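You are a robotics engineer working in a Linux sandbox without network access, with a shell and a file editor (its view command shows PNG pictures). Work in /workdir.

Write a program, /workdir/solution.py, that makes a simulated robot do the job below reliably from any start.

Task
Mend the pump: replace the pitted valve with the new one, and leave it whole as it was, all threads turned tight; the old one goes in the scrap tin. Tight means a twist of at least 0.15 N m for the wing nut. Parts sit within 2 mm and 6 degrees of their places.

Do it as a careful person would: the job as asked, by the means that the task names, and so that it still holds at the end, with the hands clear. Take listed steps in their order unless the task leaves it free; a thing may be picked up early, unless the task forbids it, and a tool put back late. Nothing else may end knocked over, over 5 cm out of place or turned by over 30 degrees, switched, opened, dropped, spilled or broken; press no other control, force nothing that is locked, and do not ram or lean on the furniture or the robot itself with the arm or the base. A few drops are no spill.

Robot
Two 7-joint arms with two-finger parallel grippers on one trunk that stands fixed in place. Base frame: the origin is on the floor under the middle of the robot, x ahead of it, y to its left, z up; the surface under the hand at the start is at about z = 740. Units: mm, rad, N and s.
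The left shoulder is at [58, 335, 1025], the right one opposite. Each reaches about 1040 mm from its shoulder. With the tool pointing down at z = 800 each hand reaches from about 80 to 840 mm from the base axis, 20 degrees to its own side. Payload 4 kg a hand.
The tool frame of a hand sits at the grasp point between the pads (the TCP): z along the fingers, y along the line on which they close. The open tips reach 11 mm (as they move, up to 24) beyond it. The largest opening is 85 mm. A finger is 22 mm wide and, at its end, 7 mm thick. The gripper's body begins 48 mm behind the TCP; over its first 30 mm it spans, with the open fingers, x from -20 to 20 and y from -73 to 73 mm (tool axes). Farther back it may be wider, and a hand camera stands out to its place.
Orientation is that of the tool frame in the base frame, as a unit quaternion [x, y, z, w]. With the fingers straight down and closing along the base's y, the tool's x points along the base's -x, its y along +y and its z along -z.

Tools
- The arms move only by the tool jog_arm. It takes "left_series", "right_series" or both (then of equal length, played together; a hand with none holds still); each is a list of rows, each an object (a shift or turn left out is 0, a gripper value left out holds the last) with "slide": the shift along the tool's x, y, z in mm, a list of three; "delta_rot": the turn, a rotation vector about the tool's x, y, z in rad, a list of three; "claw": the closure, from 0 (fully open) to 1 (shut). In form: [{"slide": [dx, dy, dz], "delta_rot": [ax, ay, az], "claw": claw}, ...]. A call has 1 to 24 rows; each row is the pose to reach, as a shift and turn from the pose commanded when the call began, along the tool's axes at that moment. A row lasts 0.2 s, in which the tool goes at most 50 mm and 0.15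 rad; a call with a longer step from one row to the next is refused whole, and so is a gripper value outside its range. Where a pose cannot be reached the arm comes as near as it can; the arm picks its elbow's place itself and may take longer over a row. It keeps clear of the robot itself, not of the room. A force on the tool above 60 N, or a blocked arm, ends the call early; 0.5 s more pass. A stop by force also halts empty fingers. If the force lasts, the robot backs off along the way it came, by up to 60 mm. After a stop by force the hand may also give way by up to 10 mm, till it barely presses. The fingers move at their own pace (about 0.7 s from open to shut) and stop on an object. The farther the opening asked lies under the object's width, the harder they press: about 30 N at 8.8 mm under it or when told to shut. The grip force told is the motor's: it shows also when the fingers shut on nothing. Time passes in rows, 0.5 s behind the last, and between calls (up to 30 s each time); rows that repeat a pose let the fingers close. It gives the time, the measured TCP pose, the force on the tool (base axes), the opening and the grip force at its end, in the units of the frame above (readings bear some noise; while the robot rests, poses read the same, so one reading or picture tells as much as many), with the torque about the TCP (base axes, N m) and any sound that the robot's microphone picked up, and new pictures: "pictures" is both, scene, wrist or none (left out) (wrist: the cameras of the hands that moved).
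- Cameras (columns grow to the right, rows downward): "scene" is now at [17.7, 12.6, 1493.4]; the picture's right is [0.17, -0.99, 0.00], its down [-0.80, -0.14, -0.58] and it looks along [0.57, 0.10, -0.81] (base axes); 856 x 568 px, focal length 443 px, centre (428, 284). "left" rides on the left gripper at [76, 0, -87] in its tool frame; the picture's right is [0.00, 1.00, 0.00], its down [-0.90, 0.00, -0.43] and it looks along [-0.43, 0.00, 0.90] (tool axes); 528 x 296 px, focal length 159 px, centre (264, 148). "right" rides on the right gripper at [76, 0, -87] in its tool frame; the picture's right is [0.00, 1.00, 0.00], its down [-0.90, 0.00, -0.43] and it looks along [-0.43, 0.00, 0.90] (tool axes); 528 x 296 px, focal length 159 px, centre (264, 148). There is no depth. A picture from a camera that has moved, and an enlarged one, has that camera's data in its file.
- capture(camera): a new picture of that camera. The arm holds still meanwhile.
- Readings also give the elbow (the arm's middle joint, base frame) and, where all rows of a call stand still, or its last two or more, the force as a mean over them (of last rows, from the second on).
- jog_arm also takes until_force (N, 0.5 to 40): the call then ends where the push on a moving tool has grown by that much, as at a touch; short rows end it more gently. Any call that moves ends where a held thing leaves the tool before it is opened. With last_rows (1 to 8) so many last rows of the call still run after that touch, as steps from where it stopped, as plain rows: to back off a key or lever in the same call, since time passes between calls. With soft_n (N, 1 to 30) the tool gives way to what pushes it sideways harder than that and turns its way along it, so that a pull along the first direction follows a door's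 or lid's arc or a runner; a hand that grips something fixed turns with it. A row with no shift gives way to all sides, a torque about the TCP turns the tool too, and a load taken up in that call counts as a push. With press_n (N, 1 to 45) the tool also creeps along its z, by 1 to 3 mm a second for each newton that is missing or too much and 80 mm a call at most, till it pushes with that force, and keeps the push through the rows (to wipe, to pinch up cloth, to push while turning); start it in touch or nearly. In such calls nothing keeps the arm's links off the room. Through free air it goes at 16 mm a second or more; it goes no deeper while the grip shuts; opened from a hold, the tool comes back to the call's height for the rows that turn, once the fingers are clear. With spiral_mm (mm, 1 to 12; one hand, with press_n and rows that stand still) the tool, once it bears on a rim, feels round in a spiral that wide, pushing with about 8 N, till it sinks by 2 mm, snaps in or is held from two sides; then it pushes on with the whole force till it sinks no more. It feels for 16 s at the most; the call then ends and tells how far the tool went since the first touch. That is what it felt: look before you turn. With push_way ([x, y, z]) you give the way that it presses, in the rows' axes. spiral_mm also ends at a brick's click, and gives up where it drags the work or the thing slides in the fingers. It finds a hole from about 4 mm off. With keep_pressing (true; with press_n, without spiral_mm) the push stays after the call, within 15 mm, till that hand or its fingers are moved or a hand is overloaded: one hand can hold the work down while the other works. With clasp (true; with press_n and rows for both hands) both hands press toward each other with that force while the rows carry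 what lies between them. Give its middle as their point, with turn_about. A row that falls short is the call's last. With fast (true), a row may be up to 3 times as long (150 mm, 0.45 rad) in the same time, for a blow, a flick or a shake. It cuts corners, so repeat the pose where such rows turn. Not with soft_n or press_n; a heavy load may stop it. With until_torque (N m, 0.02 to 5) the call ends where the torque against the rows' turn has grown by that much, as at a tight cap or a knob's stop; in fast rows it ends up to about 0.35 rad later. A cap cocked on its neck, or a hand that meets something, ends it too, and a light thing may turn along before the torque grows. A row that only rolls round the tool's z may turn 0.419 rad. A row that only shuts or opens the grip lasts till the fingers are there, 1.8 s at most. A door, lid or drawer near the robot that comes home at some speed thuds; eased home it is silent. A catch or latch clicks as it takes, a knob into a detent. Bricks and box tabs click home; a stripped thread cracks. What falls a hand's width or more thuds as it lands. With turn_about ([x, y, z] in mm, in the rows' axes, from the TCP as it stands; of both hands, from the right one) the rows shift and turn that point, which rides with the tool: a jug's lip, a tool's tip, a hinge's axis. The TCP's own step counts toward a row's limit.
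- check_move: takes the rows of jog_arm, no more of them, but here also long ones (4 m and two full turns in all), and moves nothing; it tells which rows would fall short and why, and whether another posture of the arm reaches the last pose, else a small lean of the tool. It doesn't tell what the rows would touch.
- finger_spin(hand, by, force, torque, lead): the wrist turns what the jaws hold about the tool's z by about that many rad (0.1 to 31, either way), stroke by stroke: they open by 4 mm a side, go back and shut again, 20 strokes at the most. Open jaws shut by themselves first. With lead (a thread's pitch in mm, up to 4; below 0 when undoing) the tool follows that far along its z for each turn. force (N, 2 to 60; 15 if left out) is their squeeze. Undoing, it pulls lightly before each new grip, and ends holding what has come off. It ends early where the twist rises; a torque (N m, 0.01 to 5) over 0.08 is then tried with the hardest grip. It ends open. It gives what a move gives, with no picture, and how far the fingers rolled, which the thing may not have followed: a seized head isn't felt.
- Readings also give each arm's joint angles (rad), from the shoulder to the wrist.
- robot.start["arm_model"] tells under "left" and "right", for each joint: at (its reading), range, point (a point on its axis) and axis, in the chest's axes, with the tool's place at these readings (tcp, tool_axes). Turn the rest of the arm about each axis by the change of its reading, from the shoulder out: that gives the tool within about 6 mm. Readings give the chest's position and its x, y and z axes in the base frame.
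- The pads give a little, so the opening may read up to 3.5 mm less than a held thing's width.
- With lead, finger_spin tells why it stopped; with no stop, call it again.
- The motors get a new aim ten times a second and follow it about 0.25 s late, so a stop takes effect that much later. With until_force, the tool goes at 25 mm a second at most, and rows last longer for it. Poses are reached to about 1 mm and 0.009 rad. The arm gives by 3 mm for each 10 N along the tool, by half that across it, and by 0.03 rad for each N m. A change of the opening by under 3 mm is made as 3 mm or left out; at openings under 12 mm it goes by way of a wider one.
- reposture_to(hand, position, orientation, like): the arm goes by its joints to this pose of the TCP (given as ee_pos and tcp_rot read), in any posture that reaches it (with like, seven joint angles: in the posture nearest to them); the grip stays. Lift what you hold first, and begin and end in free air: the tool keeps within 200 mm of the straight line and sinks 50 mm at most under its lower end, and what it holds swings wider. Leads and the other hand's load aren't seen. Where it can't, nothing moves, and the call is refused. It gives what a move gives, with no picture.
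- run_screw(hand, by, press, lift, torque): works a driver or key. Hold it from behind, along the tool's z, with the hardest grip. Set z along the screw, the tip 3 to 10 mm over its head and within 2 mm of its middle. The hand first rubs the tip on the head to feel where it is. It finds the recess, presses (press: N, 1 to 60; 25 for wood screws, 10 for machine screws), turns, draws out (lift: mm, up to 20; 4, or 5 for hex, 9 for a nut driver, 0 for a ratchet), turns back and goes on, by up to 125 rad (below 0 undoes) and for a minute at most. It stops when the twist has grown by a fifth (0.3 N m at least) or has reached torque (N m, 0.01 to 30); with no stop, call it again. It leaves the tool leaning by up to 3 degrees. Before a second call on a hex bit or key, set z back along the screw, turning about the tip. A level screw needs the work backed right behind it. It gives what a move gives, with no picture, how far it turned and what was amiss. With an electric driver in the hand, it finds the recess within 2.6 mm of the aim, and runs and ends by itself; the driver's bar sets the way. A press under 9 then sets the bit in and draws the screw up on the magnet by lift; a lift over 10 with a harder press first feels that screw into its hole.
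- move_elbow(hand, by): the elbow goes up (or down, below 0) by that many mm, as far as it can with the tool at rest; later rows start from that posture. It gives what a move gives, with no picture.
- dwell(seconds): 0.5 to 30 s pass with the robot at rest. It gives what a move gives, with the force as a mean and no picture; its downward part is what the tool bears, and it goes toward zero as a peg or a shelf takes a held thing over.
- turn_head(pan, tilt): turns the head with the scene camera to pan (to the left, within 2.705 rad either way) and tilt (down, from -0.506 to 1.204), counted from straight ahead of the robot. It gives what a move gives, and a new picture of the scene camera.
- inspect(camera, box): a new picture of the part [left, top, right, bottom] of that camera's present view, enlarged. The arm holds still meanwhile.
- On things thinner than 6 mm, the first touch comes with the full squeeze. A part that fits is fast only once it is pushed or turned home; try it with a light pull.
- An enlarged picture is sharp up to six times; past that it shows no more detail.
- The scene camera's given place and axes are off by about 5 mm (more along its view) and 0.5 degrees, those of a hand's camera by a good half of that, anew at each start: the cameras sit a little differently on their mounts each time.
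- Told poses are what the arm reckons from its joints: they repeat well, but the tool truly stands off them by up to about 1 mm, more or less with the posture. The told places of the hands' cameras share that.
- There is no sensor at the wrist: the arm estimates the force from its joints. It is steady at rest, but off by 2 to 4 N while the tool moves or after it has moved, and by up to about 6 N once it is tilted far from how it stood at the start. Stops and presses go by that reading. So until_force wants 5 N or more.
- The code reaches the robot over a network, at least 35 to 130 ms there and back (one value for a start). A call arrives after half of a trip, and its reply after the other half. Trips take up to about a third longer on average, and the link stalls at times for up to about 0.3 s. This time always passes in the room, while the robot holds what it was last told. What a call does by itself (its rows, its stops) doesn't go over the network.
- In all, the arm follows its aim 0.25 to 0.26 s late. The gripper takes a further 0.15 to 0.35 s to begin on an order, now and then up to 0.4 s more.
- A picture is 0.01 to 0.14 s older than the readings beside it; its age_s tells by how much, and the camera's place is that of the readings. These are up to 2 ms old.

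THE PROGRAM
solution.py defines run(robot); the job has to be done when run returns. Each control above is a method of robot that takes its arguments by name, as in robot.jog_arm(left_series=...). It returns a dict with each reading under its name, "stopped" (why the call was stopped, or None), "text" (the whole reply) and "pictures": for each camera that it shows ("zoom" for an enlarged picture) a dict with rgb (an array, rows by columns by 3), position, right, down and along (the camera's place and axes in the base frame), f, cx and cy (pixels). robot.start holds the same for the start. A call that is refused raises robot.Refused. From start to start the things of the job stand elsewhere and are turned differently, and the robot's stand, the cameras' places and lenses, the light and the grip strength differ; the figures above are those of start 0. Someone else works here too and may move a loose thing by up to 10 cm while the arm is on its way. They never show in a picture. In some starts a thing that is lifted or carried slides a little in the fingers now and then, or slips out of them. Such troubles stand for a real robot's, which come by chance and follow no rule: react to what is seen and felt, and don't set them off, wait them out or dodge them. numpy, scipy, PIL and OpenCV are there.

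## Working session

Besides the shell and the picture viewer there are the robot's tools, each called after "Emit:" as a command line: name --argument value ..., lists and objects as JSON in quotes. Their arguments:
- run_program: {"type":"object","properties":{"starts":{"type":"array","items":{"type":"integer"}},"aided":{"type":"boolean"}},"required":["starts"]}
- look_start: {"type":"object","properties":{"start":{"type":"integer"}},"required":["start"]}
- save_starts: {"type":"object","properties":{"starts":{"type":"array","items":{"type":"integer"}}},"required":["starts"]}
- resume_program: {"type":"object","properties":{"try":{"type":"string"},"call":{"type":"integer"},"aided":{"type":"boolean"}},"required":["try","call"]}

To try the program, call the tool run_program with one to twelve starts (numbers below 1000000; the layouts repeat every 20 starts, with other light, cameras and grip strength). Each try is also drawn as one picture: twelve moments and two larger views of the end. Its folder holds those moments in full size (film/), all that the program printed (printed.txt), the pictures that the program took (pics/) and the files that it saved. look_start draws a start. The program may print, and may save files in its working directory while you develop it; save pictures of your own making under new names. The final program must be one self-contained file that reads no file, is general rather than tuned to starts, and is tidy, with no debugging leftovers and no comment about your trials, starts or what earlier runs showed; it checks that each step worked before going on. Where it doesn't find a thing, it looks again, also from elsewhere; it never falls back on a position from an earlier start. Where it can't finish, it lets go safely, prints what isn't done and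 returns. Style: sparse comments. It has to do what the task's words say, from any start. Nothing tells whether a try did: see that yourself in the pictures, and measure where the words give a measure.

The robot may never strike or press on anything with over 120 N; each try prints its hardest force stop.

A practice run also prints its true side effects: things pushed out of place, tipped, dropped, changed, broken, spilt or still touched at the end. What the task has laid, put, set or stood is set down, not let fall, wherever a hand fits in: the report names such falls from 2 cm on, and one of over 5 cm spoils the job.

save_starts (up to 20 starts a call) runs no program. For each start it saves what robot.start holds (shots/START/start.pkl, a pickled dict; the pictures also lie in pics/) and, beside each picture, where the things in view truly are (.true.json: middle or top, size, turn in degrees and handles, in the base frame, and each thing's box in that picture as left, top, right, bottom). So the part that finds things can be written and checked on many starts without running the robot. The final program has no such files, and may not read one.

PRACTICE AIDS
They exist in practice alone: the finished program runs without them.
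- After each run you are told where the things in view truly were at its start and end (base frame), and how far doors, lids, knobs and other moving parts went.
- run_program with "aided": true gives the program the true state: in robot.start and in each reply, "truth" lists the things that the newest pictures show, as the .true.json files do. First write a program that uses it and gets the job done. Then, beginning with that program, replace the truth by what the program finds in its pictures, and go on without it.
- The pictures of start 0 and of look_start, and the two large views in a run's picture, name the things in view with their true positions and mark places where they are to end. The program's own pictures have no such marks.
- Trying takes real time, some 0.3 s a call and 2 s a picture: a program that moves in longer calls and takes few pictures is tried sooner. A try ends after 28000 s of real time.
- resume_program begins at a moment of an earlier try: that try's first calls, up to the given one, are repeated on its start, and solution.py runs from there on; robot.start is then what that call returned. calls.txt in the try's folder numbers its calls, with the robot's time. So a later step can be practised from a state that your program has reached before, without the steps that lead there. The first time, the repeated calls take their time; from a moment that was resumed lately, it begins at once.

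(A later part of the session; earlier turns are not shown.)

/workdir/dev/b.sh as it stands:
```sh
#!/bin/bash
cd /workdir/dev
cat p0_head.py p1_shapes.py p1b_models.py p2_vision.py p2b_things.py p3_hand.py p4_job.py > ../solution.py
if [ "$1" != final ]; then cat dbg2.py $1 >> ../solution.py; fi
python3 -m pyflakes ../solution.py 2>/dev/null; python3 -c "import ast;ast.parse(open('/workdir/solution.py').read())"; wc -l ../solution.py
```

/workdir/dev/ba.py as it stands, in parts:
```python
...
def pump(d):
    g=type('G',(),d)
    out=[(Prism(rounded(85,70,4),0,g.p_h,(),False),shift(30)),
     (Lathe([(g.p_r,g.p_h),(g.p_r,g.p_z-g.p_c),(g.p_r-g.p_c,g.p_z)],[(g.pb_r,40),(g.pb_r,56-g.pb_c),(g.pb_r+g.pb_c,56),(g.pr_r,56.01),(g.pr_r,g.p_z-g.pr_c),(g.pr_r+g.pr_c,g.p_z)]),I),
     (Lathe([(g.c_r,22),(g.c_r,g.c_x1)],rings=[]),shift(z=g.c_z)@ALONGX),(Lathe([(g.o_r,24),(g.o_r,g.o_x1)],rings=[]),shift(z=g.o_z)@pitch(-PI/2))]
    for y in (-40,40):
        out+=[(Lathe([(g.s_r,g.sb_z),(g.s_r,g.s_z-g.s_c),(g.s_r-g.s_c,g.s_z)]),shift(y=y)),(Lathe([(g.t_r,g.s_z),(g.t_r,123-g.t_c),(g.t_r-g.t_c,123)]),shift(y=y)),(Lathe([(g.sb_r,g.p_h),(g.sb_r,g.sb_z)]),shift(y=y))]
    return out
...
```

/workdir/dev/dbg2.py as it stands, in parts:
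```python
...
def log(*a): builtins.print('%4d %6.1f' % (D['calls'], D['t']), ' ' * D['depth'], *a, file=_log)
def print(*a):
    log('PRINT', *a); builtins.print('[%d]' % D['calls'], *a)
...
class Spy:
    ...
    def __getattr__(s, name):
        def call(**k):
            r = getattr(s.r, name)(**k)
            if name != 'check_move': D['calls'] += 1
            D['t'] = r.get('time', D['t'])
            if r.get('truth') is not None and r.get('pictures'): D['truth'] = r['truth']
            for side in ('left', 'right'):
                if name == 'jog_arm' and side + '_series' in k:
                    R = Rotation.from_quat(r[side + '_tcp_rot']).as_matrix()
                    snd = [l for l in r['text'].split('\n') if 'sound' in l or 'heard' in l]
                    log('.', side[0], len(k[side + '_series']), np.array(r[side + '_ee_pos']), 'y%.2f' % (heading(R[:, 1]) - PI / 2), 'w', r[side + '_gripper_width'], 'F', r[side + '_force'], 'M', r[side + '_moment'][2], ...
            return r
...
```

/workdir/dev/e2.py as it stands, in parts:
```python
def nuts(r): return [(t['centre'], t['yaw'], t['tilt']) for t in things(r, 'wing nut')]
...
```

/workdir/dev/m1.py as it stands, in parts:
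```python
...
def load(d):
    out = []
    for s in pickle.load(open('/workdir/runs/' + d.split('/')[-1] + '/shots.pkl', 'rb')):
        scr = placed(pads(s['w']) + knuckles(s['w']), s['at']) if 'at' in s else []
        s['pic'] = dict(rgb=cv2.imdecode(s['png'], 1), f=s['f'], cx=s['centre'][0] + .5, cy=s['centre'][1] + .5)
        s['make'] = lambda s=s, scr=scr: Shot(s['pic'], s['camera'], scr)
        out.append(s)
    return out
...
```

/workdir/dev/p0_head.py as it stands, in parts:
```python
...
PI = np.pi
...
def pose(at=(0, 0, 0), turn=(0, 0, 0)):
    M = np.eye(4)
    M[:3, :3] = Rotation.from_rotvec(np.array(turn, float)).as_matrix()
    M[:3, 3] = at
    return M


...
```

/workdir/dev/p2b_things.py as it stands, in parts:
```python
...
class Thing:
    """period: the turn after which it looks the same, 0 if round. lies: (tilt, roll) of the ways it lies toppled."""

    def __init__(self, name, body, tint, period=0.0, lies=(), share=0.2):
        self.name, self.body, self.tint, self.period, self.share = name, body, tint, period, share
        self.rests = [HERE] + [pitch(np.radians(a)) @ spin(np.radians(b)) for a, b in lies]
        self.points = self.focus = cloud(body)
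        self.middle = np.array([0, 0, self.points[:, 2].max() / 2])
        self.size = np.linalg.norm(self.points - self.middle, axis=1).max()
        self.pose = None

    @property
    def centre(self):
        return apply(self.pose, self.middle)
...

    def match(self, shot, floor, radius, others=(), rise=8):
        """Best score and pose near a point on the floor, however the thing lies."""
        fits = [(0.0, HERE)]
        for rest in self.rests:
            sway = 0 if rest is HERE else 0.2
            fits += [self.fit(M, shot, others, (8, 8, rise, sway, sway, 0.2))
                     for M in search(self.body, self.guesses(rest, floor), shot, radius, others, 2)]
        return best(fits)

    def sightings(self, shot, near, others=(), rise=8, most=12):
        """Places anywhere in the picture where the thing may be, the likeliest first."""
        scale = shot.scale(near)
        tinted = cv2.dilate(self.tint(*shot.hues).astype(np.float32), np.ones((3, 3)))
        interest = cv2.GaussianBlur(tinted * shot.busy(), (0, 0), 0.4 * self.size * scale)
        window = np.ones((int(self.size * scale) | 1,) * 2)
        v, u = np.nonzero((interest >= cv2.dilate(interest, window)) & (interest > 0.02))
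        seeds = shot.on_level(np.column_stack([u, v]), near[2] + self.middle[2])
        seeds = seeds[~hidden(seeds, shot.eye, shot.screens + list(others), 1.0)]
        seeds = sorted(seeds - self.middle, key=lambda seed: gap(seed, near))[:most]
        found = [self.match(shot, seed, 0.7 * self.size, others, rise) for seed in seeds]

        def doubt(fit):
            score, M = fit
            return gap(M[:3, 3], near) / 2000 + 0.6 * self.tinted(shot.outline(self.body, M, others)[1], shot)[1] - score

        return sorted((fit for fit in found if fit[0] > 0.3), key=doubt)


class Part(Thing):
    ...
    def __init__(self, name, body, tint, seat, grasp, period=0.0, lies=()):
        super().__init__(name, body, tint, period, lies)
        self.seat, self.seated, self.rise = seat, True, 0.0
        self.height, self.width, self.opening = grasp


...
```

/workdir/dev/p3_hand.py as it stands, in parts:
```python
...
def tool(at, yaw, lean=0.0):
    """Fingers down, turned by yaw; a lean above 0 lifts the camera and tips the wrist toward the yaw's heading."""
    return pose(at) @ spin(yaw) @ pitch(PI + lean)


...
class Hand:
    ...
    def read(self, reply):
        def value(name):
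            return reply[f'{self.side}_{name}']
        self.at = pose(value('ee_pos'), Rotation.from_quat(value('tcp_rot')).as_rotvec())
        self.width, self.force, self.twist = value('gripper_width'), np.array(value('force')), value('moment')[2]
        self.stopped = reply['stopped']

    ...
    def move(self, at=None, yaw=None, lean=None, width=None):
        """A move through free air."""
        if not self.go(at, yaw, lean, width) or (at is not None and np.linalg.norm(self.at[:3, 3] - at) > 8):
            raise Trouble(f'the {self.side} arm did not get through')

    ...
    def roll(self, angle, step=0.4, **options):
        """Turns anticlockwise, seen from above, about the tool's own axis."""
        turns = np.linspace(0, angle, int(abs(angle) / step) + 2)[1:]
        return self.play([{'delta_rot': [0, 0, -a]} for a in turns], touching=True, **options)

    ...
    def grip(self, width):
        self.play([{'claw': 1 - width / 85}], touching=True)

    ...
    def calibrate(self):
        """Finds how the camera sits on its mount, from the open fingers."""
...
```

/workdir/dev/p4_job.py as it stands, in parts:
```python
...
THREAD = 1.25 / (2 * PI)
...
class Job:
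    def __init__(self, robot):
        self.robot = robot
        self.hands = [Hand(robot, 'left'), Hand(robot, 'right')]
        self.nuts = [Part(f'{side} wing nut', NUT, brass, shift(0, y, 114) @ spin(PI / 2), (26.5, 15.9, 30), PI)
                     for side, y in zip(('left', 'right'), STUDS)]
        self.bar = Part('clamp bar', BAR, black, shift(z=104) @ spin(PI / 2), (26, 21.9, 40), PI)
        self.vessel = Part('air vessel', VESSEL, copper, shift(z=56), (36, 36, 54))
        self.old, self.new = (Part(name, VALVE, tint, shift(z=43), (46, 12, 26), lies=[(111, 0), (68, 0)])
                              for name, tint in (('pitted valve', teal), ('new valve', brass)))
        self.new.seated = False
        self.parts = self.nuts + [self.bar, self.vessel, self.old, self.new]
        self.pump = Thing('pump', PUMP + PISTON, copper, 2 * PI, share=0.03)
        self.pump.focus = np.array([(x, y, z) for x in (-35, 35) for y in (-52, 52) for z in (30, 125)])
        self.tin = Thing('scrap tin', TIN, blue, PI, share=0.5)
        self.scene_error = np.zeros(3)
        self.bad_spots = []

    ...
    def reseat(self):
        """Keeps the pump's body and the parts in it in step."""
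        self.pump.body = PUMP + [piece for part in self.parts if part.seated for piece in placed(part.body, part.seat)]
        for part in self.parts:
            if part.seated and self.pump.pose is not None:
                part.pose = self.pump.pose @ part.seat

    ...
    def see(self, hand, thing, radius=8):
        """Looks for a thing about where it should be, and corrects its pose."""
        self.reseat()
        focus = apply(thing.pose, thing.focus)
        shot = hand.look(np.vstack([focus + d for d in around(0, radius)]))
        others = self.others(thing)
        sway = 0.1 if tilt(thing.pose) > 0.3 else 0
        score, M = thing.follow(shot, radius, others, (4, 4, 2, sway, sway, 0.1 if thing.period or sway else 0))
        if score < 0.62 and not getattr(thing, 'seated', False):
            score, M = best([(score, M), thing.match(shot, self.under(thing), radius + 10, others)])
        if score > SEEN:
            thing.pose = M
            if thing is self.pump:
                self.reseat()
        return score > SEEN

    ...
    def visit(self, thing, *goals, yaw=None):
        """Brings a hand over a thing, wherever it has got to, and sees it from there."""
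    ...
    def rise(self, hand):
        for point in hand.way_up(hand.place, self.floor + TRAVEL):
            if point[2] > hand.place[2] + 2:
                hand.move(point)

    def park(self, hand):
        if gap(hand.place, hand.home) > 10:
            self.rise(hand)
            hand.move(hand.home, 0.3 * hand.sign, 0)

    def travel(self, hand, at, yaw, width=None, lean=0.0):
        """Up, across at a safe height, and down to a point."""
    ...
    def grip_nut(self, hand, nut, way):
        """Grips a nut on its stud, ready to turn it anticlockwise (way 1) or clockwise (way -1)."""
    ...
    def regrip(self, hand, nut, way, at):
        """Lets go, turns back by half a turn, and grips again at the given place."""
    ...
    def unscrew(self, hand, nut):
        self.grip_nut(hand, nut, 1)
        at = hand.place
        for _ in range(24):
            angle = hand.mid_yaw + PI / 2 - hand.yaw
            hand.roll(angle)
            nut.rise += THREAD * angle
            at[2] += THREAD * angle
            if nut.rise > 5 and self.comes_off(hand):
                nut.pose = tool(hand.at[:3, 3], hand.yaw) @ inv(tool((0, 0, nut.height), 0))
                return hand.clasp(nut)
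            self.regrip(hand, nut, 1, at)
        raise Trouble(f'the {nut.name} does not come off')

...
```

```bash
cd /workdir; python3 - <<'E'
p='dev/p2b_things.py'; s=open(p).read()
s=s.replace('''    """period: the turn after which it looks the same, 0 if round. lies: (tilt, roll) of the ways it lies toppled."""

    def __init__(self, name, body, tint, period=0.0, lies=(), share=0.2):
        self.name, self.body, self.tint, self.period, self.share = name, body, tint, period, share''','''    """period: the turn after which it looks the same, 0 if round. lies: (tilt, roll) of the ways it lies toppled.
    share: how much of it shows its tint. rise: how far it may stand off the board's level."""

    def __init__(self, name, body, tint, period=0.0, lies=(), share=0.2, rise=8):
        self.name, self.body, self.tint, self.period, self.share, self.rise = name, body, tint, period, share, rise''')
s=s.replace("def match(self, shot, floor, radius, others=(), rise=8):","def match(self, shot, floor, radius, others):")
s=s.replace("(8, 8, rise, sway, sway, 0.2)","(8, 8, self.rise, sway, sway, 0.2)")
s=s.replace("def sightings(self, shot, near, others=(), rise=8, most=12):","def sightings(self, shot, near, others, most=12):")
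s=s.replace("0.7 * self.size, others, rise)","0.7 * self.size, others)")
s=s.replace("self.seat, self.seated, self.rise = seat, True, 0.0","self.seat, self.seated, self.undone = seat, True, 0.0")
open(p,'w').write(s)
p='dev/p4_job.py'; s=open(p).read()
s=s.replace("nut.rise","nut.undone").replace("2 * PI, share=0.03)","2 * PI, share=0.03, rise=1.5)").replace("PI, share=0.5)","PI, share=0.5, rise=0)")
s=s.replace("(4, 4, 2, sway, sway,","(4, 4, min(thing.rise, 2), sway, sway,")
open(p,'w').write(s)
E
cat > dev/x2.py <<'E'
def experiment(robot):
    job = Job(robot)
    for hand in job.hands:
        hand.move(hand.home, 0.3 * hand.sign); hand.calibrate()
    job.reseat()
    hand = job.visit(job.pump)
    nut = job.nuts[0]
    job.grip_nut(hand, nut, -1)
    def truth():
        r = robot.capture(camera=hand.side)
        return [(t['yaw'], t['centre'][:2]) for t in r['truth'] if t['name'] == 'feed pump' or t['name'] == 'wing nut' and t['centre'][1] > job.pump.pose[1, 3]]
    for k in range(44):
        hand.roll(-0.04)
        log('STEP', '%.2f' % hand.yaw, hand.twist, hand.width, truth() if k % 3 == 0 else '')
        if abs(hand.twist) > 2.5: break
    hand.grip(44)
    log('END', truth())
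E
dev/b.sh x2.py
```

```text
1269 ../solution.py
```

Emit:
run_program --starts '[2,9,15]' --aided true

```text
start 2: the program ran to its end; ended at 61 s after 75 calls; force stops 0; side effects: none; picture: runs/020_start2/film.png
truly, at the start (base frame, mm): new valve middle [449.0, 229.0, 773.0], turned 159.0 degrees; air vessel middle [465.0, 0.0, 838.0], turned -90.0 degrees; clamp bar middle [465.0, 0.0, 864.0], turned -90.0 degrees; wing nut middle [465.0, 40.0, 879.0], turned -90.0 degrees; wing nut middle [465.0, -40.0, 879.0], turned -90.0 degrees; pump tin top [530.0, -175.0, 759.0], turned -90.0 degrees; feed pump middle [495.0, 0.0, 817.0], turned -90.0 degrees; safety valve middle [405.0, 315.0, 769.0], turned -90.0 degrees; grease cup middle [325.0, 315.0, 758.0], turned -90.0 degrees; pump kit board middle [460.0, 0.0, 758.0], turned -90.0 degrees; scrap tin middle [530.0, -175.0, 766.0], turned -90.0 degrees
truly, at the end (base frame, mm): new valve middle [449.0, 229.0, 773.0], turned 159.0 degrees; air vessel middle [465.0, 0.0, 838.0], turned -90.0 degrees; clamp bar middle [465.0, 0.0, 864.0], turned -90.0 degrees; wing nut middle [465.0, 40.0, 879.0], turned -148.0 degrees; wing nut middle [465.0, -40.0, 879.0], turned -90.0 degrees; pump tin top [530.0, -175.0, 759.0], turned -90.0 degrees; feed pump middle [495.0, 0.0, 817.0], turned -90.0 degrees; pump kit board middle [460.0, 0.0, 758.0], turned -90.0 degrees; scrap tin middle [530.0, -175.0, 766.0], turned -90.0 degrees; wooden tray middle [420.0, -420.0, 754.0], turned -90.0 degrees; safety valve middle [405.0, 315.0, 769.0], turned -90.0 degrees; grease cup middle [325.0, 315.0, 758.0], turned -90.0 degrees; leaflet middle [811.0, -38.0, 873.0], turned -87.0 degrees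; engine lamp middle [403.0, 385.0, 773.0], turned -90.0 degrees; carrying block middle [520.0, 395.0, 752.0], turned -90.0 degrees; grease cup middle [325.0, 385.0, 758.0], turned -90.0 degrees

start 9: the program ran to its end; ended at 65 s after 76 calls; force stops 0; side effects: none; picture: runs/020_start9/film.png
truly, at the start (base frame, mm): new valve middle [448.0, 282.0, 773.0], turned -164.0 degrees; air vessel middle [465.0, 50.0, 838.0], turned -90.0 degrees; clamp bar middle [465.0, 50.0, 864.0], turned -90.0 degrees; wing nut middle [465.0, 90.0, 879.0], turned -90.0 degrees; wing nut middle [465.0, 10.0, 879.0], turned -90.0 degrees; pump tin top [530.0, -125.0, 759.0], turned -90.0 degrees; safety valve middle [405.0, 365.0, 769.0], turned -90.0 degrees; feed pump middle [495.0, 50.0, 817.0], turned -90.0 degrees; grease cup middle [325.0, 365.0, 758.0], turned -90.0 degrees; scrap tin middle [530.0, -125.0, 766.0], turned -90.0 degrees; pump kit board middle [460.0, 50.0, 758.0], turned -90.0 degrees; engine lamp middle [403.0, 435.0, 773.0], turned -90.0 degrees; grease cup middle [325.0, 435.0, 758.0], turned -90.0 degrees
truly, at the end (base frame, mm): new valve middle [448.0, 282.0, 773.0], turned -164.0 degrees; air vessel middle [465.0, 50.0, 838.0], turned -92.0 degrees; clamp bar middle [465.0, 50.0, 864.0], turned -92.0 degrees; wing nut middle [466.0, 90.0, 879.0], turned -147.0 degrees; wing nut middle [463.0, 10.0, 879.0], turned -92.0 degrees; pump tin top [530.0, -125.0, 759.0], turned -90.0 degrees; feed pump middle [495.0, 49.0, 817.0], turned -92.0 degrees; pump kit board middle [460.0, 50.0, 758.0], turned -90.0 degrees; scrap tin middle [530.0, -125.0, 766.0], turned -90.0 degrees; wooden tray middle [420.0, -370.0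, 754.0], turned -90.0 degrees; safety valve middle [405.0, 365.0, 769.0], turned -90.0 degrees; grease cup middle [325.0, 365.0, 758.0], turned -90.0 degrees; leaflet middle [810.0, -6.0, 873.0], turned -87.0 degrees; engine lamp middle [403.0, 435.0, 773.0], turned -90.0 degrees; carrying block middle [520.0, 445.0, 752.0], turned -90.0 degrees; grease cup middle [325.0, 435.0, 758.0], turned -90.0 degrees

start 15: the program ran to its end; ended at 17 s after 9 calls; force stops 0; side effects: none; picture: runs/020_start15/film.png
truly, at the start (base frame, mm): new valve middle [578.0, 28.0, 773.0], turned -11.0 degrees; air vessel middle [565.0, -100.0, 838.0], turned -90.0 degrees; clamp bar middle [565.0, -100.0, 864.0], turned -90.0 degrees; wing nut middle [565.0, -60.0, 879.0], turned -90.0 degrees; wing nut middle [565.0, -140.0, 879.0], turned -90.0 degrees; pump tin top [630.0, -275.0, 759.0], turned -90.0 degrees; safety valve middle [505.0, 215.0, 769.0], turned -90.0 degrees; grease cup middle [425.0, 215.0, 758.0], turned -90.0 degrees; engine lamp middle [503.0, 285.0, 773.0], turned -90.0 degrees; grease cup middle [425.0, 285.0, 758.0], turned -90.0 degrees; feed pump middle [595.0, -100.0, 817.0], turned -90.0 degrees; whistle middle [505.0, 350.0, 777.0], turned -90.0 degrees; engine lamp middle [423.0, 350.0, 773.0], turned -90.0 degrees; pump kit board middle [560.0, -100.0, 758.0], turned -90.0 degrees; carrying block middle [620.0, 295.0, 752.0], turned -90.0 degrees
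truly, at the end (base frame, mm): new valve middle [578.0, 28.0, 773.0], turned -11.0 degrees; air vessel middle [565.0, -100.0, 838.0], turned -90.0 degrees; clamp bar middle [565.0, -100.0, 864.0], turned -90.0 degrees; wing nut middle [565.0, -60.0, 879.0], turned -90.0 degrees; wing nut middle [565.0, -140.0, 879.0], turned -90.0 degrees; pump tin top [630.0, -275.0, 759.0], turned -90.0 degrees; feed pump middle [595.0, -100.0, 817.0], turned -90.0 degrees; pump kit board middle [560.0, -100.0, 758.0], turned -90.0 degrees; scrap tin middle [630.0, -275.0, 766.0], turned -90.0 degrees; engine lamp middle [423.0, 350.0, 773.0], turned -90.0 degrees; whistle middle [505.0, 350.0, 777.0], turned -90.0 degrees; grease cup middle [425.0, 285.0, 758.0], turned -90.0 degrees; engine lamp middle [503.0, 285.0, 773.0], turned -90.0 degrees; safety valve middle [505.0, 215.0, 769.0], turned -90.0 degrees; grease cup middle [425.0, 215.0, 758.0], turned -90.0 degrees; leaflet middle [899.0, -128.0, 873.0], turned -90.0 degrees
~~~~~~~~~~~~~~~~~~~~~~~~~~~~~~~~~~~~^^^^^^^^^^^^
  File "solution.py", line 1260, in experiment
    job.grip_nut(hand, nut, -1)
    ~~~~~~~~~~~~^^^^^^^^^^^^^^^
  File "solution.py", line 1175, in g
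    r = f(self, *a, **k)
  File "solution.py", line 1021, in grip_nut
    self.travel(hand, apply(nut.pose, (0, 0, nut.height + 35)), hand.across, 44)
    ~~~~~~~~~~~^^^^^^^^^^^^^^^^^^^^^^^^^^^^^^^^^^^^^^^^^^^^^^^^^^^^^^^^^^^^^^^^^
  File "solution.py", line 872, in travel
    hand.move(at, yaw, lean, width)
    ~~~~~~~~~^^^^^^^^^^^^^^^^^^^^^^
  File "solution.py", line 623, in move
    raise Trouble(f'the {self.side} arm did not get through')
<run_path>.Trouble: the right arm did not get through
```

```bash
cd /workdir; for s in 2 9 15; do echo == $s; grep -E 'STEP|END|sound|heard|Trace' runs/020_start$s/log.txt | cut -c13-150 | awk '/STEP/{printf "%s", (NF>4? $0 "\n" : $3 " ")} !/STEP/{print}'; done
```

```text
== 2
 STEP 4.67 0.12 16.0 [(-90.0, [465.0, 40.0]), (-90.0, [495.0, 0.0])]
0.0 -0.18  STEP 4.55 0.07 15.7 [(-90.0, [465.0, 40.0]), (-90.0, [495.0, 0.0])]
0.02 0.05  STEP 4.43 0.04 16.0 [(-90.0, [465.0, 40.0]), (-90.0, [495.0, 0.0])]
0.07 0.13  STEP 4.31 0.09 16.0 [(-90.0, [465.0, 40.0]), (-90.0, [495.0, 0.0])]
0.1 0.02  STEP 4.19 0.06 16.0 [(-94.0, [465.0, 40.0]), (-90.0, [495.0, 0.0])]
0.13 0.19  STEP 4.07 0.16 16.0 [(-100.0, [465.0, 40.0]), (-90.0, [495.0, 0.0])]
0.18 0.24  STEP 3.95 0.32 16.0 [(-106.0, [465.0, 40.0]), (-90.0, [495.0, 0.0])]
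0.24 0.42  STEP 3.83 0.41 16.0 [(-112.0, [465.0, 40.0]), (-90.0, [495.0, 0.0])]
0.28 0.52  STEP 3.71 0.46 16.0 [(-118.0, [465.0, 40.0]), (-90.0, [495.0, 0.0])]
0.59 0.75  STEP 3.59 0.67 16.3 [(-124.0, [465.0, 40.0]), (-90.0, [495.0, 0.0])]
0.65 0.66  STEP 3.47 0.82 17.3 [(-129.0, [465.0, 40.0]), (-90.0, [495.0, 0.0])]
0.91 0.85  STEP 3.35 0.89 18.2 [(-133.0, [465.0, 40.0]), (-90.0, [495.0, 0.0])]
1.06 1.09  STEP 3.23 1.18 19.8 [(-137.0, [465.0, 40.0]), (-90.0, [495.0, 0.0])]
0.99 1.09  STEP 3.11 1.23 21.1 [(-142.0, [465.0, 40.0]), (-90.0, [495.0, 0.0])]
1.31 1.36  STEP 2.99 1.33 22.7 [(-146.0, [465.0, 40.0]), (-90.0, [495.0, 0.0])]
1.32  END [(-148.0, [465.0, 40.0]), (-90.0, [495.0, 0.0])]
== 9
 STEP 4.67 0.05 15.9 [(-90.0, [465.0, 90.0]), (-90.0, [495.0, 50.0])]
0.07 0.11  STEP 4.55 0.21 15.7 [(-90.0, [465.0, 90.0]), (-90.0, [495.0, 50.0])]
0.21 0.14  STEP 4.43 0.14 15.9 [(-90.0, [465.0, 90.0]), (-90.0, [495.0, 50.0])]
0.16 0.27  STEP 4.31 0.2 15.9 [(-90.0, [465.0, 90.0]), (-90.0, [495.0, 50.0])]
0.21 0.19  STEP 4.19 0.27 15.9 [(-94.0, [465.0, 90.0]), (-90.0, [495.0, 50.0])]
0.29 0.24  STEP 4.07 0.26 15.9 [(-100.0, [465.0, 90.0]), (-90.0, [495.0, 50.0])]
0.38 0.34  STEP 3.95 0.36 15.9 [(-105.0, [465.0, 90.0]), (-90.0, [495.0, 50.0])]
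0.57 0.64  STEP 3.83 0.62 15.9 [(-111.0, [465.0, 90.0]), (-90.0, [495.0, 50.0])]
0.79 0.7  STEP 3.71 0.75 16.5 [(-117.0, [465.0, 90.0]), (-90.0, [495.0, 50.0])]
0.77 0.64  STEP 3.59 0.7 16.7 [(-123.0, [465.0, 90.0]), (-90.0, [495.0, 50.0])]
0.85 0.71  STEP 3.47 0.79 17.3 [(-129.0, [465.0, 90.0]), (-90.0, [495.0, 50.0])]
0.84 0.85  STEP 3.35 0.85 18.9 [(-132.0, [465.0, 90.0]), (-90.0, [495.0, 50.0])]
1.0 0.89  STEP 3.23 1.0 20.5 [(-136.0, [465.0, 90.0]), (-90.0, [495.0, 50.0])]
1.02 1.01  STEP 3.11 1.13 21.9 [(-140.0, [465.0, 90.0]), (-90.0, [495.0, 50.0])]
1.17 1.17  STEP 2.99 1.24 23.2 [(-145.0, [466.0, 91.0]), (-91.0, [495.0, 50.0])]
1.32  END [(-147.0, [466.0, 90.0]), (-92.0, [495.0, 49.0])]
== 15
 Traceback (most recent call last):
```

```bash
cd /workdir; head -30 runs/020_start15/log.txt | cut -c1-220
```

```text
   1    3.0  . l 8 [ 380.9  399.2 1050.1] y0.30 w 85.2 F [-0.1, 1.3, 0.0] M -0.11 
   3    4.7  . r 4 [ 379.7 -400.1 1049.6] y-0.30 w 85.2 F [1.1, 1.6, -0.4] M -0.02 
   4    4.7  visit pump
   4    4.7   park left
   4    4.7   park right
   5    4.7   * sightings pump 0.67 [ 564.1 -108.7  754.3] h0.00 t0.0 no truth cpu 5.4
   5    4.7   * sightings pump 0.31 [ 843.4 -108.9  755. ] h-0.01 t0.0 no truth cpu 5.4
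   5    4.7   park left
   6   13.2   . r 10 [ 564.9 -109.   939.4] y-1.57 w 44.4 F [-1.3, 0.8, -1.7] M -0.07 
   6   13.2   see right pump 15
   7   13.2    * follow pump 0.76 [ 564.8 -100.4  755.5] h-0.00 t0.0 err [-0.2 -0.5  0.5] tyaw -90.0 ttilt 0 cpu 0.2
   7   13.2    -> True
   7   13.2  grip_nut right left wing nut -1
   7   13.2   park left
   8   16.5   . r 2 [564.3 -61.9 940.6] y-1.57 w 44.4 F [-0.1, -0.1, -1.7] M -0.06 
   9   17.3   . r 1 [564.2 -62.  940.6] y-1.57 w 44.4 F [0.1, -0.2, -1.7] M -0.04 
   9   17.3  Traceback (most recent call last):
  File "solution.py", line 1250, in run
    try: (globals().get('experiment') or _run)(Spy(robot))
         ~~~~~~~~~~~~~~~~~~~~~~~~~~~~~~~~~~~~~^^^^^^^^^^^^
  File "solution.py", line 1260, in experiment
    job.grip_nut(hand, nut, -1)
    ~~~~~~~~~~~~^^^^^^^^^^^^^^^
  File "solution.py", line 1175, in g
    r = f(self, *a, **k)
  File "solution.py", line 1021, in grip_nut
    self.travel(hand, apply(nut.pose, (0, 0, nut.height + 35)), hand.across, 44)
    ~~~~~~~~~~~^^^^^^^^^^^^^^^^^^^^^^^^^^^^^^^^^^^^^^^^^^^^^^^^^^^^^^^^^^^^^^^^^
  File "solution.py", line 872, in travel
    hand.move(at, yaw, lean, width)
```

```bash
cd /workdir; ls runs/020_start15/film; cat > dev/x3.py <<'E'
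def experiment(robot):
    h = Hand(robot, 'right')
    log(robot.start['text'])
    for k in range(2):
        log(robot.check_move(right_series=[{'slide': [0, 0, 10]}])['text'])
        r = robot.jog_arm(right_series=[{'slide': [0, 0, 10]}])
        log(r['text'])
E
dev/b.sh x3.py
```

```text
00_0s.png
01_0s.png
02_0s.png
03_13s.png
04_13s.png
05_13s.png
06_13s.png
07_13s.png
08_13s.png
09_17s.png
10_17s.png
11_17s.png
1259 ../solution.py
```

Emit:
resume_program --try "020_start15" --call 9

```text
start 15: the program ran to its end; ended at 17 s after 0 calls; force stops 0; side effects: none; picture: runs/021_start15/film.png
truly, at the start (base frame, mm): new valve middle [578.0, 28.0, 773.0], turned -11.0 degrees; air vessel middle [565.0, -100.0, 838.0], turned -90.0 degrees; clamp bar middle [565.0, -100.0, 864.0], turned -90.0 degrees; wing nut middle [565.0, -60.0, 879.0], turned -90.0 degrees; wing nut middle [565.0, -140.0, 879.0], turned -90.0 degrees; pump tin top [630.0, -275.0, 759.0], turned -90.0 degrees; safety valve middle [505.0, 215.0, 769.0], turned -90.0 degrees; grease cup middle [425.0, 215.0, 758.0], turned -90.0 degrees; engine lamp middle [503.0, 285.0, 773.0], turned -90.0 degrees; grease cup middle [425.0, 285.0, 758.0], turned -90.0 degrees; feed pump middle [595.0, -100.0, 817.0], turned -90.0 degrees; whistle middle [505.0, 350.0, 777.0], turned -90.0 degrees; engine lamp middle [423.0, 350.0, 773.0], turned -90.0 degrees; pump kit board middle [560.0, -100.0, 758.0], turned -90.0 degrees; carrying block middle [620.0, 295.0, 752.0], turned -90.0 degrees
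truly, at the end (base frame, mm): new valve middle [578.0, 28.0, 773.0], turned -11.0 degrees; air vessel middle [565.0, -100.0, 838.0], turned -90.0 degrees; clamp bar middle [565.0, -100.0, 864.0], turned -90.0 degrees; wing nut middle [565.0, -60.0, 879.0], turned -90.0 degrees; wing nut middle [565.0, -140.0, 879.0], turned -90.0 degrees; pump tin top [630.0, -275.0, 759.0], turned -90.0 degrees; feed pump middle [595.0, -100.0, 817.0], turned -90.0 degrees; pump kit board middle [560.0, -100.0, 758.0], turned -90.0 degrees; scrap tin middle [630.0, -275.0, 766.0], turned -90.0 degrees; engine lamp middle [423.0, 350.0, 773.0], turned -90.0 degrees; whistle middle [505.0, 350.0, 777.0], turned -90.0 degrees; grease cup middle [425.0, 285.0, 758.0], turned -90.0 degrees; engine lamp middle [503.0, 285.0, 773.0], turned -90.0 degrees; safety valve middle [505.0, 215.0, 769.0], turned -90.0 degrees; grease cup middle [425.0, 215.0, 758.0], turned -90.0 degrees; leaflet middle [899.0, -128.0, 873.0], turned -90.0 degrees
Traceback (most recent call last):
  File "solution.py", line 1250, in run
    try: (globals().get('experiment') or _run)(Spy(robot))
         ~~~~~~~~~~~~~~~~~~~~~~~~~~~~~~~~~~~~~^^^^^^^^^^^^
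  File "solution.py", line 1254, in experiment
    h = Hand(robot, 'right')
  File "solution.py", line 551, in __init__
    self.lens = robot.start['pictures'][side]
                ~~~~~~~~~~~~~~~~~~~~~~~^^^^^^
KeyError: 'right'
```

```bash
cd /workdir; cut -c1-260 runs/021_start15/log.txt | grep -v -E 'left_|chest|head pan' | head -50
```

```text
   0    0.0  Traceback (most recent call last):
  File "solution.py", line 1250, in run
    try: (globals().get('experiment') or _run)(Spy(robot))
         ~~~~~~~~~~~~~~~~~~~~~~~~~~~~~~~~~~~~~^^^^^^^^^^^^
  File "solution.py", line 1254, in experiment
    h = Hand(robot, 'right')
  File "solution.py", line 551, in __init__
    self.lens = robot.start['pictures'][side]
                ~~~~~~~~~~~~~~~~~~~~~~~^^^^^^
KeyError: 'right'
```

View /workdir/runs/020_start15/film.png

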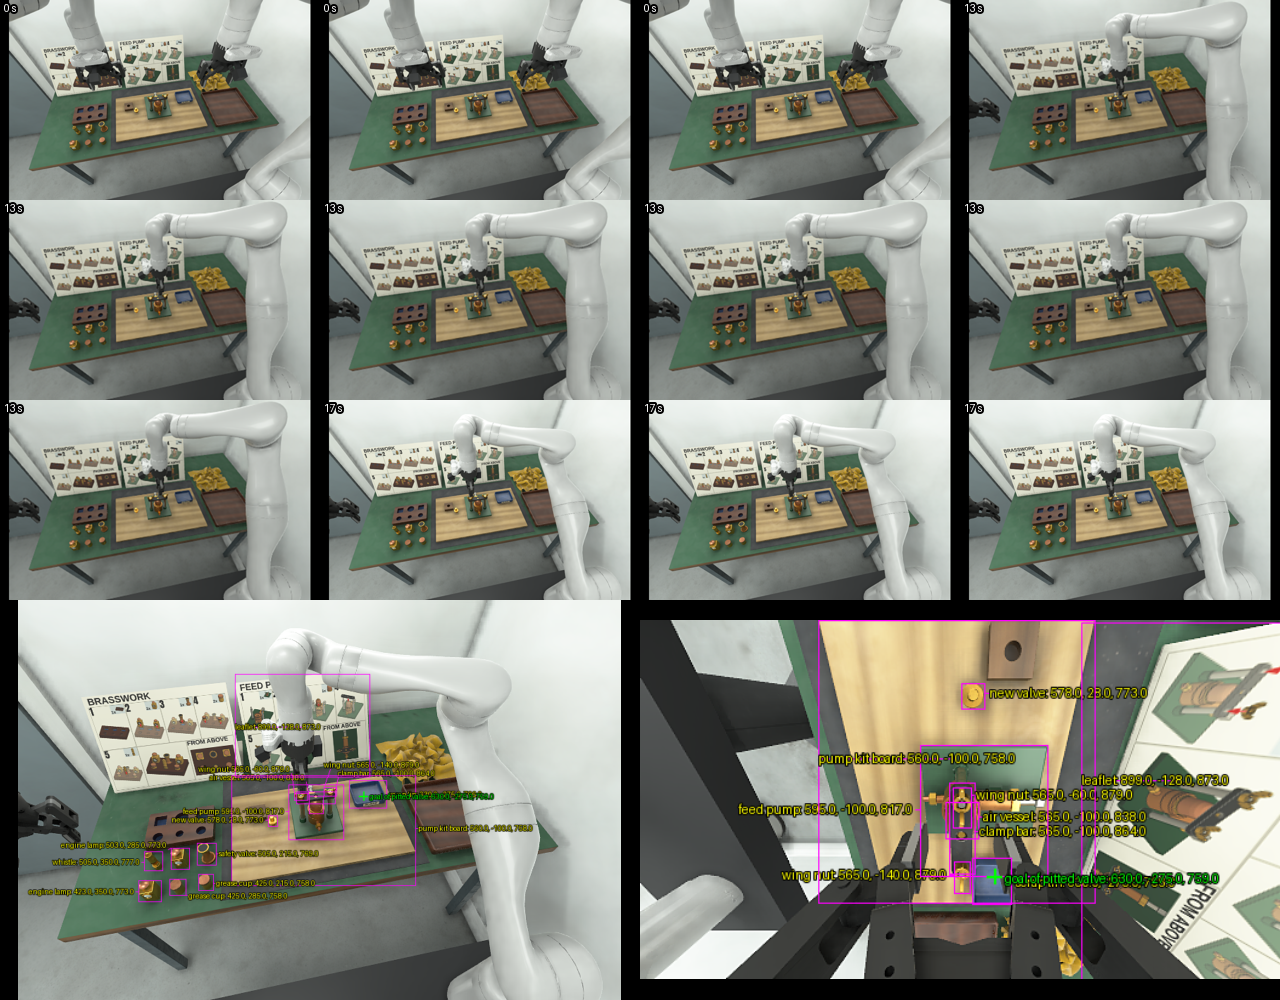

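```bash
cd /workdir; cat > dev/x3.py <<'E'
def experiment(robot):
    log(robot.start['text'])
    for d in ([0,0,10],[0,0,10],[0,0,-20],[5,0,0]):
        log(robot.check_move(right_series=[{'slide': d}])['text'])
        r = robot.jog_arm(right_series=[{'slide': d}])
        log(r['text'])
E
dev/b.sh x3.py
```

```text
1258 ../solution.py
```

Emit:
resume_program --try "020_start15" --call 8

```text
start 15: the program ran to its end; ended at 20 s after 8 calls; force stops 0; side effects: none; picture: runs/022_start15/film.png
truly, at the start (base frame, mm): new valve middle [578.0, 28.0, 773.0], turned -11.0 degrees; air vessel middle [565.0, -100.0, 838.0], turned -90.0 degrees; clamp bar middle [565.0, -100.0, 864.0], turned -90.0 degrees; wing nut middle [565.0, -60.0, 879.0], turned -90.0 degrees; wing nut middle [565.0, -140.0, 879.0], turned -90.0 degrees; pump tin top [630.0, -275.0, 759.0], turned -90.0 degrees; safety valve middle [505.0, 215.0, 769.0], turned -90.0 degrees; grease cup middle [425.0, 215.0, 758.0], turned -90.0 degrees; engine lamp middle [503.0, 285.0, 773.0], turned -90.0 degrees; grease cup middle [425.0, 285.0, 758.0], turned -90.0 degrees; feed pump middle [595.0, -100.0, 817.0], turned -90.0 degrees; whistle middle [505.0, 350.0, 777.0], turned -90.0 degrees; engine lamp middle [423.0, 350.0, 773.0], turned -90.0 degrees; pump kit board middle [560.0, -100.0, 758.0], turned -90.0 degrees; carrying block middle [620.0, 295.0, 752.0], turned -90.0 degrees
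truly, at the end (base frame, mm): new valve middle [578.0, 28.0, 773.0], turned -11.0 degrees; air vessel middle [565.0, -100.0, 838.0], turned -90.0 degrees; clamp bar middle [565.0, -100.0, 864.0], turned -90.0 degrees; wing nut middle [565.0, -60.0, 879.0], turned -90.0 degrees; wing nut middle [565.0, -140.0, 879.0], turned -90.0 degrees; pump tin top [630.0, -275.0, 759.0], turned -90.0 degrees; feed pump middle [595.0, -100.0, 817.0], turned -90.0 degrees; pump kit board middle [560.0, -100.0, 758.0], turned -90.0 degrees; scrap tin middle [630.0, -275.0, 766.0], turned -90.0 degrees; engine lamp middle [423.0, 350.0, 773.0], turned -90.0 degrees; whistle middle [505.0, 350.0, 777.0], turned -90.0 degrees; grease cup middle [425.0, 285.0, 758.0], turned -90.0 degrees; safety valve middle [505.0, 215.0, 769.0], turned -90.0 degrees; engine lamp middle [503.0, 285.0, 773.0], turned -90.0 degrees; grease cup middle [425.0, 215.0, 758.0], turned -90.0 degrees; leaflet middle [899.0, -128.0, 873.0], turned -90.0 degrees
```

```bash
cd /workdir; cut -c1-300 runs/022_start15/log.txt | grep -v -E 'left_|chest|head pan|force|moment|width|tcp_rot' | head -50
```

```text
   0    0.0  time: 16.5
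right_ee_pos: [564.3, -62.0, 940.8]
right_joint angles: [3.063, -1.131, 1.62, 1.21, 1.14, 1.677, 0.428]
right_elbow: [437.9, -348.0, 1210.0]
right joints allow a turn about the tool's z of: [0.0, 0.0]
   0    0.0  every row is in reach
   1   17.5  . r 1 [566.2 -62.1 931.5] y-1.58 w 44.4 F [0.7, 1.5, -1.1] M -0.05 
   1   17.5  time: 17.5
right_ee_pos: [566.2, -62.1, 931.5]
right_joint angles: [3.06, -1.157, 1.6, 1.218, 1.169, 1.681, 0.407]
right_elbow: [442.1, -349.2, 1200.0]
right joints allow a turn about the tool's z of: [0.0, 0.0]
   1   17.5  every row is in reach
   2   18.3  . r 1 [564.6 -60.5 921.1] y-1.57 w 44.4 F [0.9, 2.0, 0.7] M -0.11 
   2   18.3  time: 18.3
right_ee_pos: [564.6, -60.5, 921.1]
right_joint angles: [3.058, -1.183, 1.587, 1.237, 1.196, 1.679, 0.396]
right_elbow: [446.9, -349.9, 1189.9]
right joints allow a turn about the tool's z of: [3.316, -2.618]
   2   18.3  right hand would fall short: row 1 (row 1: joint 1 at its end (1 is at the shoulder); short by 10.0 mm and 0.017 rad; another posture of the arm reaches the last pose)
   3   19.2  . r 1 [566.8 -62.1 931.5] y-1.58 w 44.4 F [0.7, 0.9, -2.6] M -0.13 
   3   19.2  time: 19.2
right_ee_pos: [566.8, -62.1, 931.5]
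right_joint angles: [3.06, -1.136, 1.639, 1.216, 1.138, 1.656, 0.422]
right_elbow: [439.1, -349.1, 1208.0]
right hand out of reach, approached as far as the arm can: row 1 (row 1: joint 1 at its end (1 is at the shoulder); short by 10.0 mm and 0.017 rad)
right joints allow a turn about the tool's z of: [3.491, -2.618]
   3   19.2  every row is in reach
   4   20.2  . r 1 [566.  -58.7 931.5] y-1.58 w 44.4 F [0.8, 0.5, -1.4] M -0.03 
   4   20.2  time: 20.2
right_ee_pos: [566.0, -58.7, 931.5]
right_joint angles: [3.061, -1.169, 1.58, 1.22, 1.185, 1.686, 0.398]
right_elbow: [444.0, -349.0, 1194.9]
right joints allow a turn about the tool's z of: [0.0, 0.0]
```

```bash
cd /workdir; python3 - <<'E'
import pickle,numpy as np
np.set_printoptions(suppress=True,precision=3,linewidth=200)
s=pickle.load(open('shots/15/start.pkl','rb'))
m=s['arm_model']
for side in ('left','right'):
    a=m[side]; print(side, type(a), a.keys() if isinstance(a,dict) else '')
    for k,v in a.items():
        if isinstance(v,list) and isinstance(v[0],dict):
            for j in v: print('  ',j)
        else: print(' ',k,v)
print([k for k in s if k not in('pictures','arm_model','text')])
for n in range(0,40,3):
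    s=pickle.load(open('shots/%d/start.pkl'%n,'rb')); print(n,s['left_joint angles'],s['right_joint angles'],s['chest position'])
E
grep -h 'joint angles\|elbow' runs/01[0-5]_start1/log.txt | head
```

```text
left <class 'dict'> dict_keys(['at', 'range', 'point', 'axis', 'slides', 'tcp', 'tool_axes'])
  at [0.2618, 0.35867, -0.41469, 1.22173, 0.14277, 1.58895, 2.49093]
  range [[-3.05433, 3.05433], [-2.19911, 2.19911], [-3.05433, 3.05433], [0.03491, 2.53073], [-3.05433, 3.05433], [-2.04204, 2.04204], [-3.05433, 3.05433]]
  point [[60.0, 330.0, -128.4], [61.4, 335.2, 0.0], [134.4, 322.2, 197.0], [201.9, 298.1, 394.9], [364.0, 167.0, 399.6], [448.2, 102.7, 401.6], [448.2, 102.7, 234.1]]
  axis [[0.0, 0.0, -1.0], [0.2588, 0.9659, 0.0], [0.3391, -0.0909, 0.9363], [0.6013, 0.7864, -0.1415], [0.7959, -0.6052, 0.0184], [0.6053, 0.796, 0.0009], [0.0007, 0.0006, -1.0]]
  slides [False, False, False, False, False, False, False]
  tcp [448.3, 102.7, 92.1]
  tool_axes [[-1.0, -0.0006, -0.0007], [-0.0006, 1.0, 0.0006], [0.0007, 0.0006, -1.0]]
right <class 'dict'> dict_keys(['at', 'range', 'point', 'axis', 'slides', 'tcp', 'tool_axes'])
  at [2.07415, -0.5311, 1.19747, 1.60012, 0.49899, 1.73172, 2.29895]
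  range [[-3.05433, 3.05433], [-2.19911, 2.19911], [-3.05433, 3.05433], [0.03491, 2.53073], [-3.05433, 3.05433], [-2.04204, 2.04204], [-3.05433, 3.05433]]
  point [[60.0, -330.0, -128.4], [64.7, -327.4, 0.0], [121.7, -417.7, 181.4], [168.6, -507.6, 365.8], [300.9, -350.6, 402.0], [370.3, -272.4, 418.9], [370.2, -272.5, 251.5]]
  axis [[0.0, 0.0, 1.0], [-0.876, -0.4824, 0.0], [-0.2443, 0.4436, -0.8623], [-0.7068, 0.5273, 0.4715], [-0.6564, -0.7374, -0.1594], [-0.7468, 0.665, -0.001], [-0.0002, 0.0013, 1.0]]
  slides [False, False, False, False, False, False, False]
  tcp [370.2, -272.6, 109.4]
  tool_axes [[-1.0, -0.0006, -0.0002], [-0.0006, 1.0, -0.0013], [0.0002, -0.0013, -1.0]]
['stopped', 'time', 'left_ee_pos', 'left_tcp_rot', 'left_force', 'left_moment', 'left_gripper_width', 'left_grasp_force', 'left_joint angles', 'left_elbow', 'right_ee_pos', 'right_tcp_rot', 'right_force', 'right_moment', 'right_gripper_width', 'right_grasp_force', 'right_joint angles', 'right_elbow', 'chest position', 'chest axes', 'head pan, tilt']
0 [-0.447, 0.271, -0.703, 1.478, 0.175, 1.457, 2.883] [-0.037, 0.326, -0.689, 1.445, 0.206, 1.443, 2.492] [-0.1, -0.0, 1024.9]
3 [0.054, 0.351, -0.62, 1.424, 0.204, 1.429, 2.468] [-0.909, 0.571, -1.569, 1.513, 0.571, 1.618, 2.512] [0.1, -0.0, 1024.8]
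6 [-0.124, 0.126, -0.483, 1.485, 0.059, 1.546, 2.784] [-0.38, 0.255, -0.969, 1.377, 0.209, 1.614, 2.576] [-0.0, -0.1, 1024.8]
9 [-0.504, 0.267, -1.101, 1.429, 0.239, 1.587, 2.562] [0.682, 0.211, -0.01, 1.33, 0.002, 1.599, 2.447] [0.2, 0.1, 1024.8]
12 [0.037, 0.222, -0.473, 1.293, 0.099, 1.648, 2.651] [0.073, 0.318, -0.576, 1.311, 0.171, 1.562, 2.515] [-0.1, -0.1, 1024.7]
15 [0.262, 0.36, -0.415, 1.222, 0.143, 1.588, 2.491] [2.073, -0.531, 1.197, 1.6, 0.499, 1.731, 2.299] [-0.1, 0.2, 1024.8]
18 [-0.215, 0.215, -0.714, 1.494, 0.141, 1.484, 2.642] [-0.702, 0.445, -1.518, 1.51, 0.445, 1.6, 2.342] [0.2, 0.1, 1024.9]
21 [0.173, 0.11, -0.475, 1.414, 0.051, 1.628, 2.499] [-0.175, 0.332, -0.852, 1.436, 0.25, 1.484, 2.471] [0.1, -0.0, 1025.0]
24 [0.269, 0.349, -0.389, 1.215, 0.131, 1.6, 2.506] [-0.305, 0.304, -0.935, 1.485, 0.244, 1.475, 2.51] [-0.0, -0.1, 1024.9]
27 [0.267, 0.354, -0.393, 1.271, 0.133, 1.543, 2.499] [-0.887, 0.398, -1.632, 1.473, 0.401, 1.684, 2.438] [0.0, 0.0, 1024.8]
30 [-0.136, 0.209, -0.642, 1.292, 0.126, 1.681, 2.656] [0.623, 0.122, 0.005, 1.358, 0.0, 1.66, 2.527] [0.0, 0.1, 1024.8]
33 [0.227, 0.054, -0.342, 1.421, 0.017, 1.669, 2.574] [-0.031, 0.25, -0.597, 1.274, 0.14, 1.658, 2.604] [-0.0, -0.0, 1024.8]
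36 [0.042, 0.255, -0.49, 1.475, 0.12, 1.442, 2.608] [-0.358, 0.307, -1.009, 1.447, 0.26, 1.529, 2.499] [-0.0, 0.0, 1024.7]
39 [-0.194, 0.305, -0.805, 1.527, 0.22, 1.405, 2.515] [0.569, 0.171, -0.099, 1.253, 0.017, 1.717, 2.475] [-0.0, -0.1, 1024.8]
left_joint angles: [1.079, 0.89, 0.857, 1.204, -0.648, 1.316, -2.19]
left_elbow: [223.1, 43.0, 1286.0]
right_joint angles: [-1.134, 0.223, -1.208, 1.583, 0.209, 1.48, 3.058]
right_elbow: [88.1, -413.0, 1436.0]
```

```bash
cd /workdir; python3 - <<'E'
p='dev/dbg2.py'; s=open(p).read()
s=s.replace("""                if name == 'jog_arm' and side + '_series' in k:""","""                if name == 'jog_arm' and side + '_series' in k or k.get('hand') == side:""")
s=s.replace("""if 'sound' in l or 'heard' in l]""","""if 'sound' in l or 'heard' in l or 'out of reach' in l or 'short' in l]""")
s=s.replace("""log('.', side[0], len(k[side + '_series']),""","""log('.', side[0], len(k.get(side + '_series', ())) or name,""")
s=s.replace("""str(r['stopped'] or '')[:110], *snd)""","""'q', ' '.join('%.1f' % q for q in r[side + '_joint angles']), 'e%d' % r[side + '_elbow'][2], str(r['stopped'] or '')[:130], *snd)""")
open(p,'w').write(s)
E
cat > dev/x2.py <<'E'
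def experiment(robot):
    job = Job(robot)
    for hand in job.hands:
        hand.home = np.array([480., 430 * hand.sign, 1000])
        T = tool(hand.home, 0.6 * hand.sign)
        r = robot.reposture_to(hand=hand.side, position=list(hand.home), orientation=list(Rotation.from_matrix(T[:3, :3]).as_quat()), like=[-0.22, 0.35, 0, 1.5, 0, 1.3, 2.7])
        hand.read(r); hand.aim = hand.at
        hand.calibrate(); log(hand.calibrated)
    job.reseat()
    hand = job.visit(job.pump)
    nut = job.nuts[0]
    job.grip_nut(hand, nut, 1)
    at = hand.place
    for k in range(8):
        angle = hand.mid_yaw + PI / 2 - hand.yaw
        hand.roll(angle)
        at[2] += THREAD * angle
        job.regrip(hand, nut, 1, at)
        if k == 4:
            r = robot.move_elbow(hand=hand.side, by=200); log(r['text'][-300:])
    hand.grip(44); job.rise(hand)
    r = robot.move_elbow(hand=hand.side, by=200)
    job.travel(hand, np.array([330., 0, 850]), hand.across)
    job.travel(hand, np.array([330., 200 * hand.sign, 850]), 0.)
    job.park(hand)
E
dev/b.sh x2.py
```

```text
1277 ../solution.py
```

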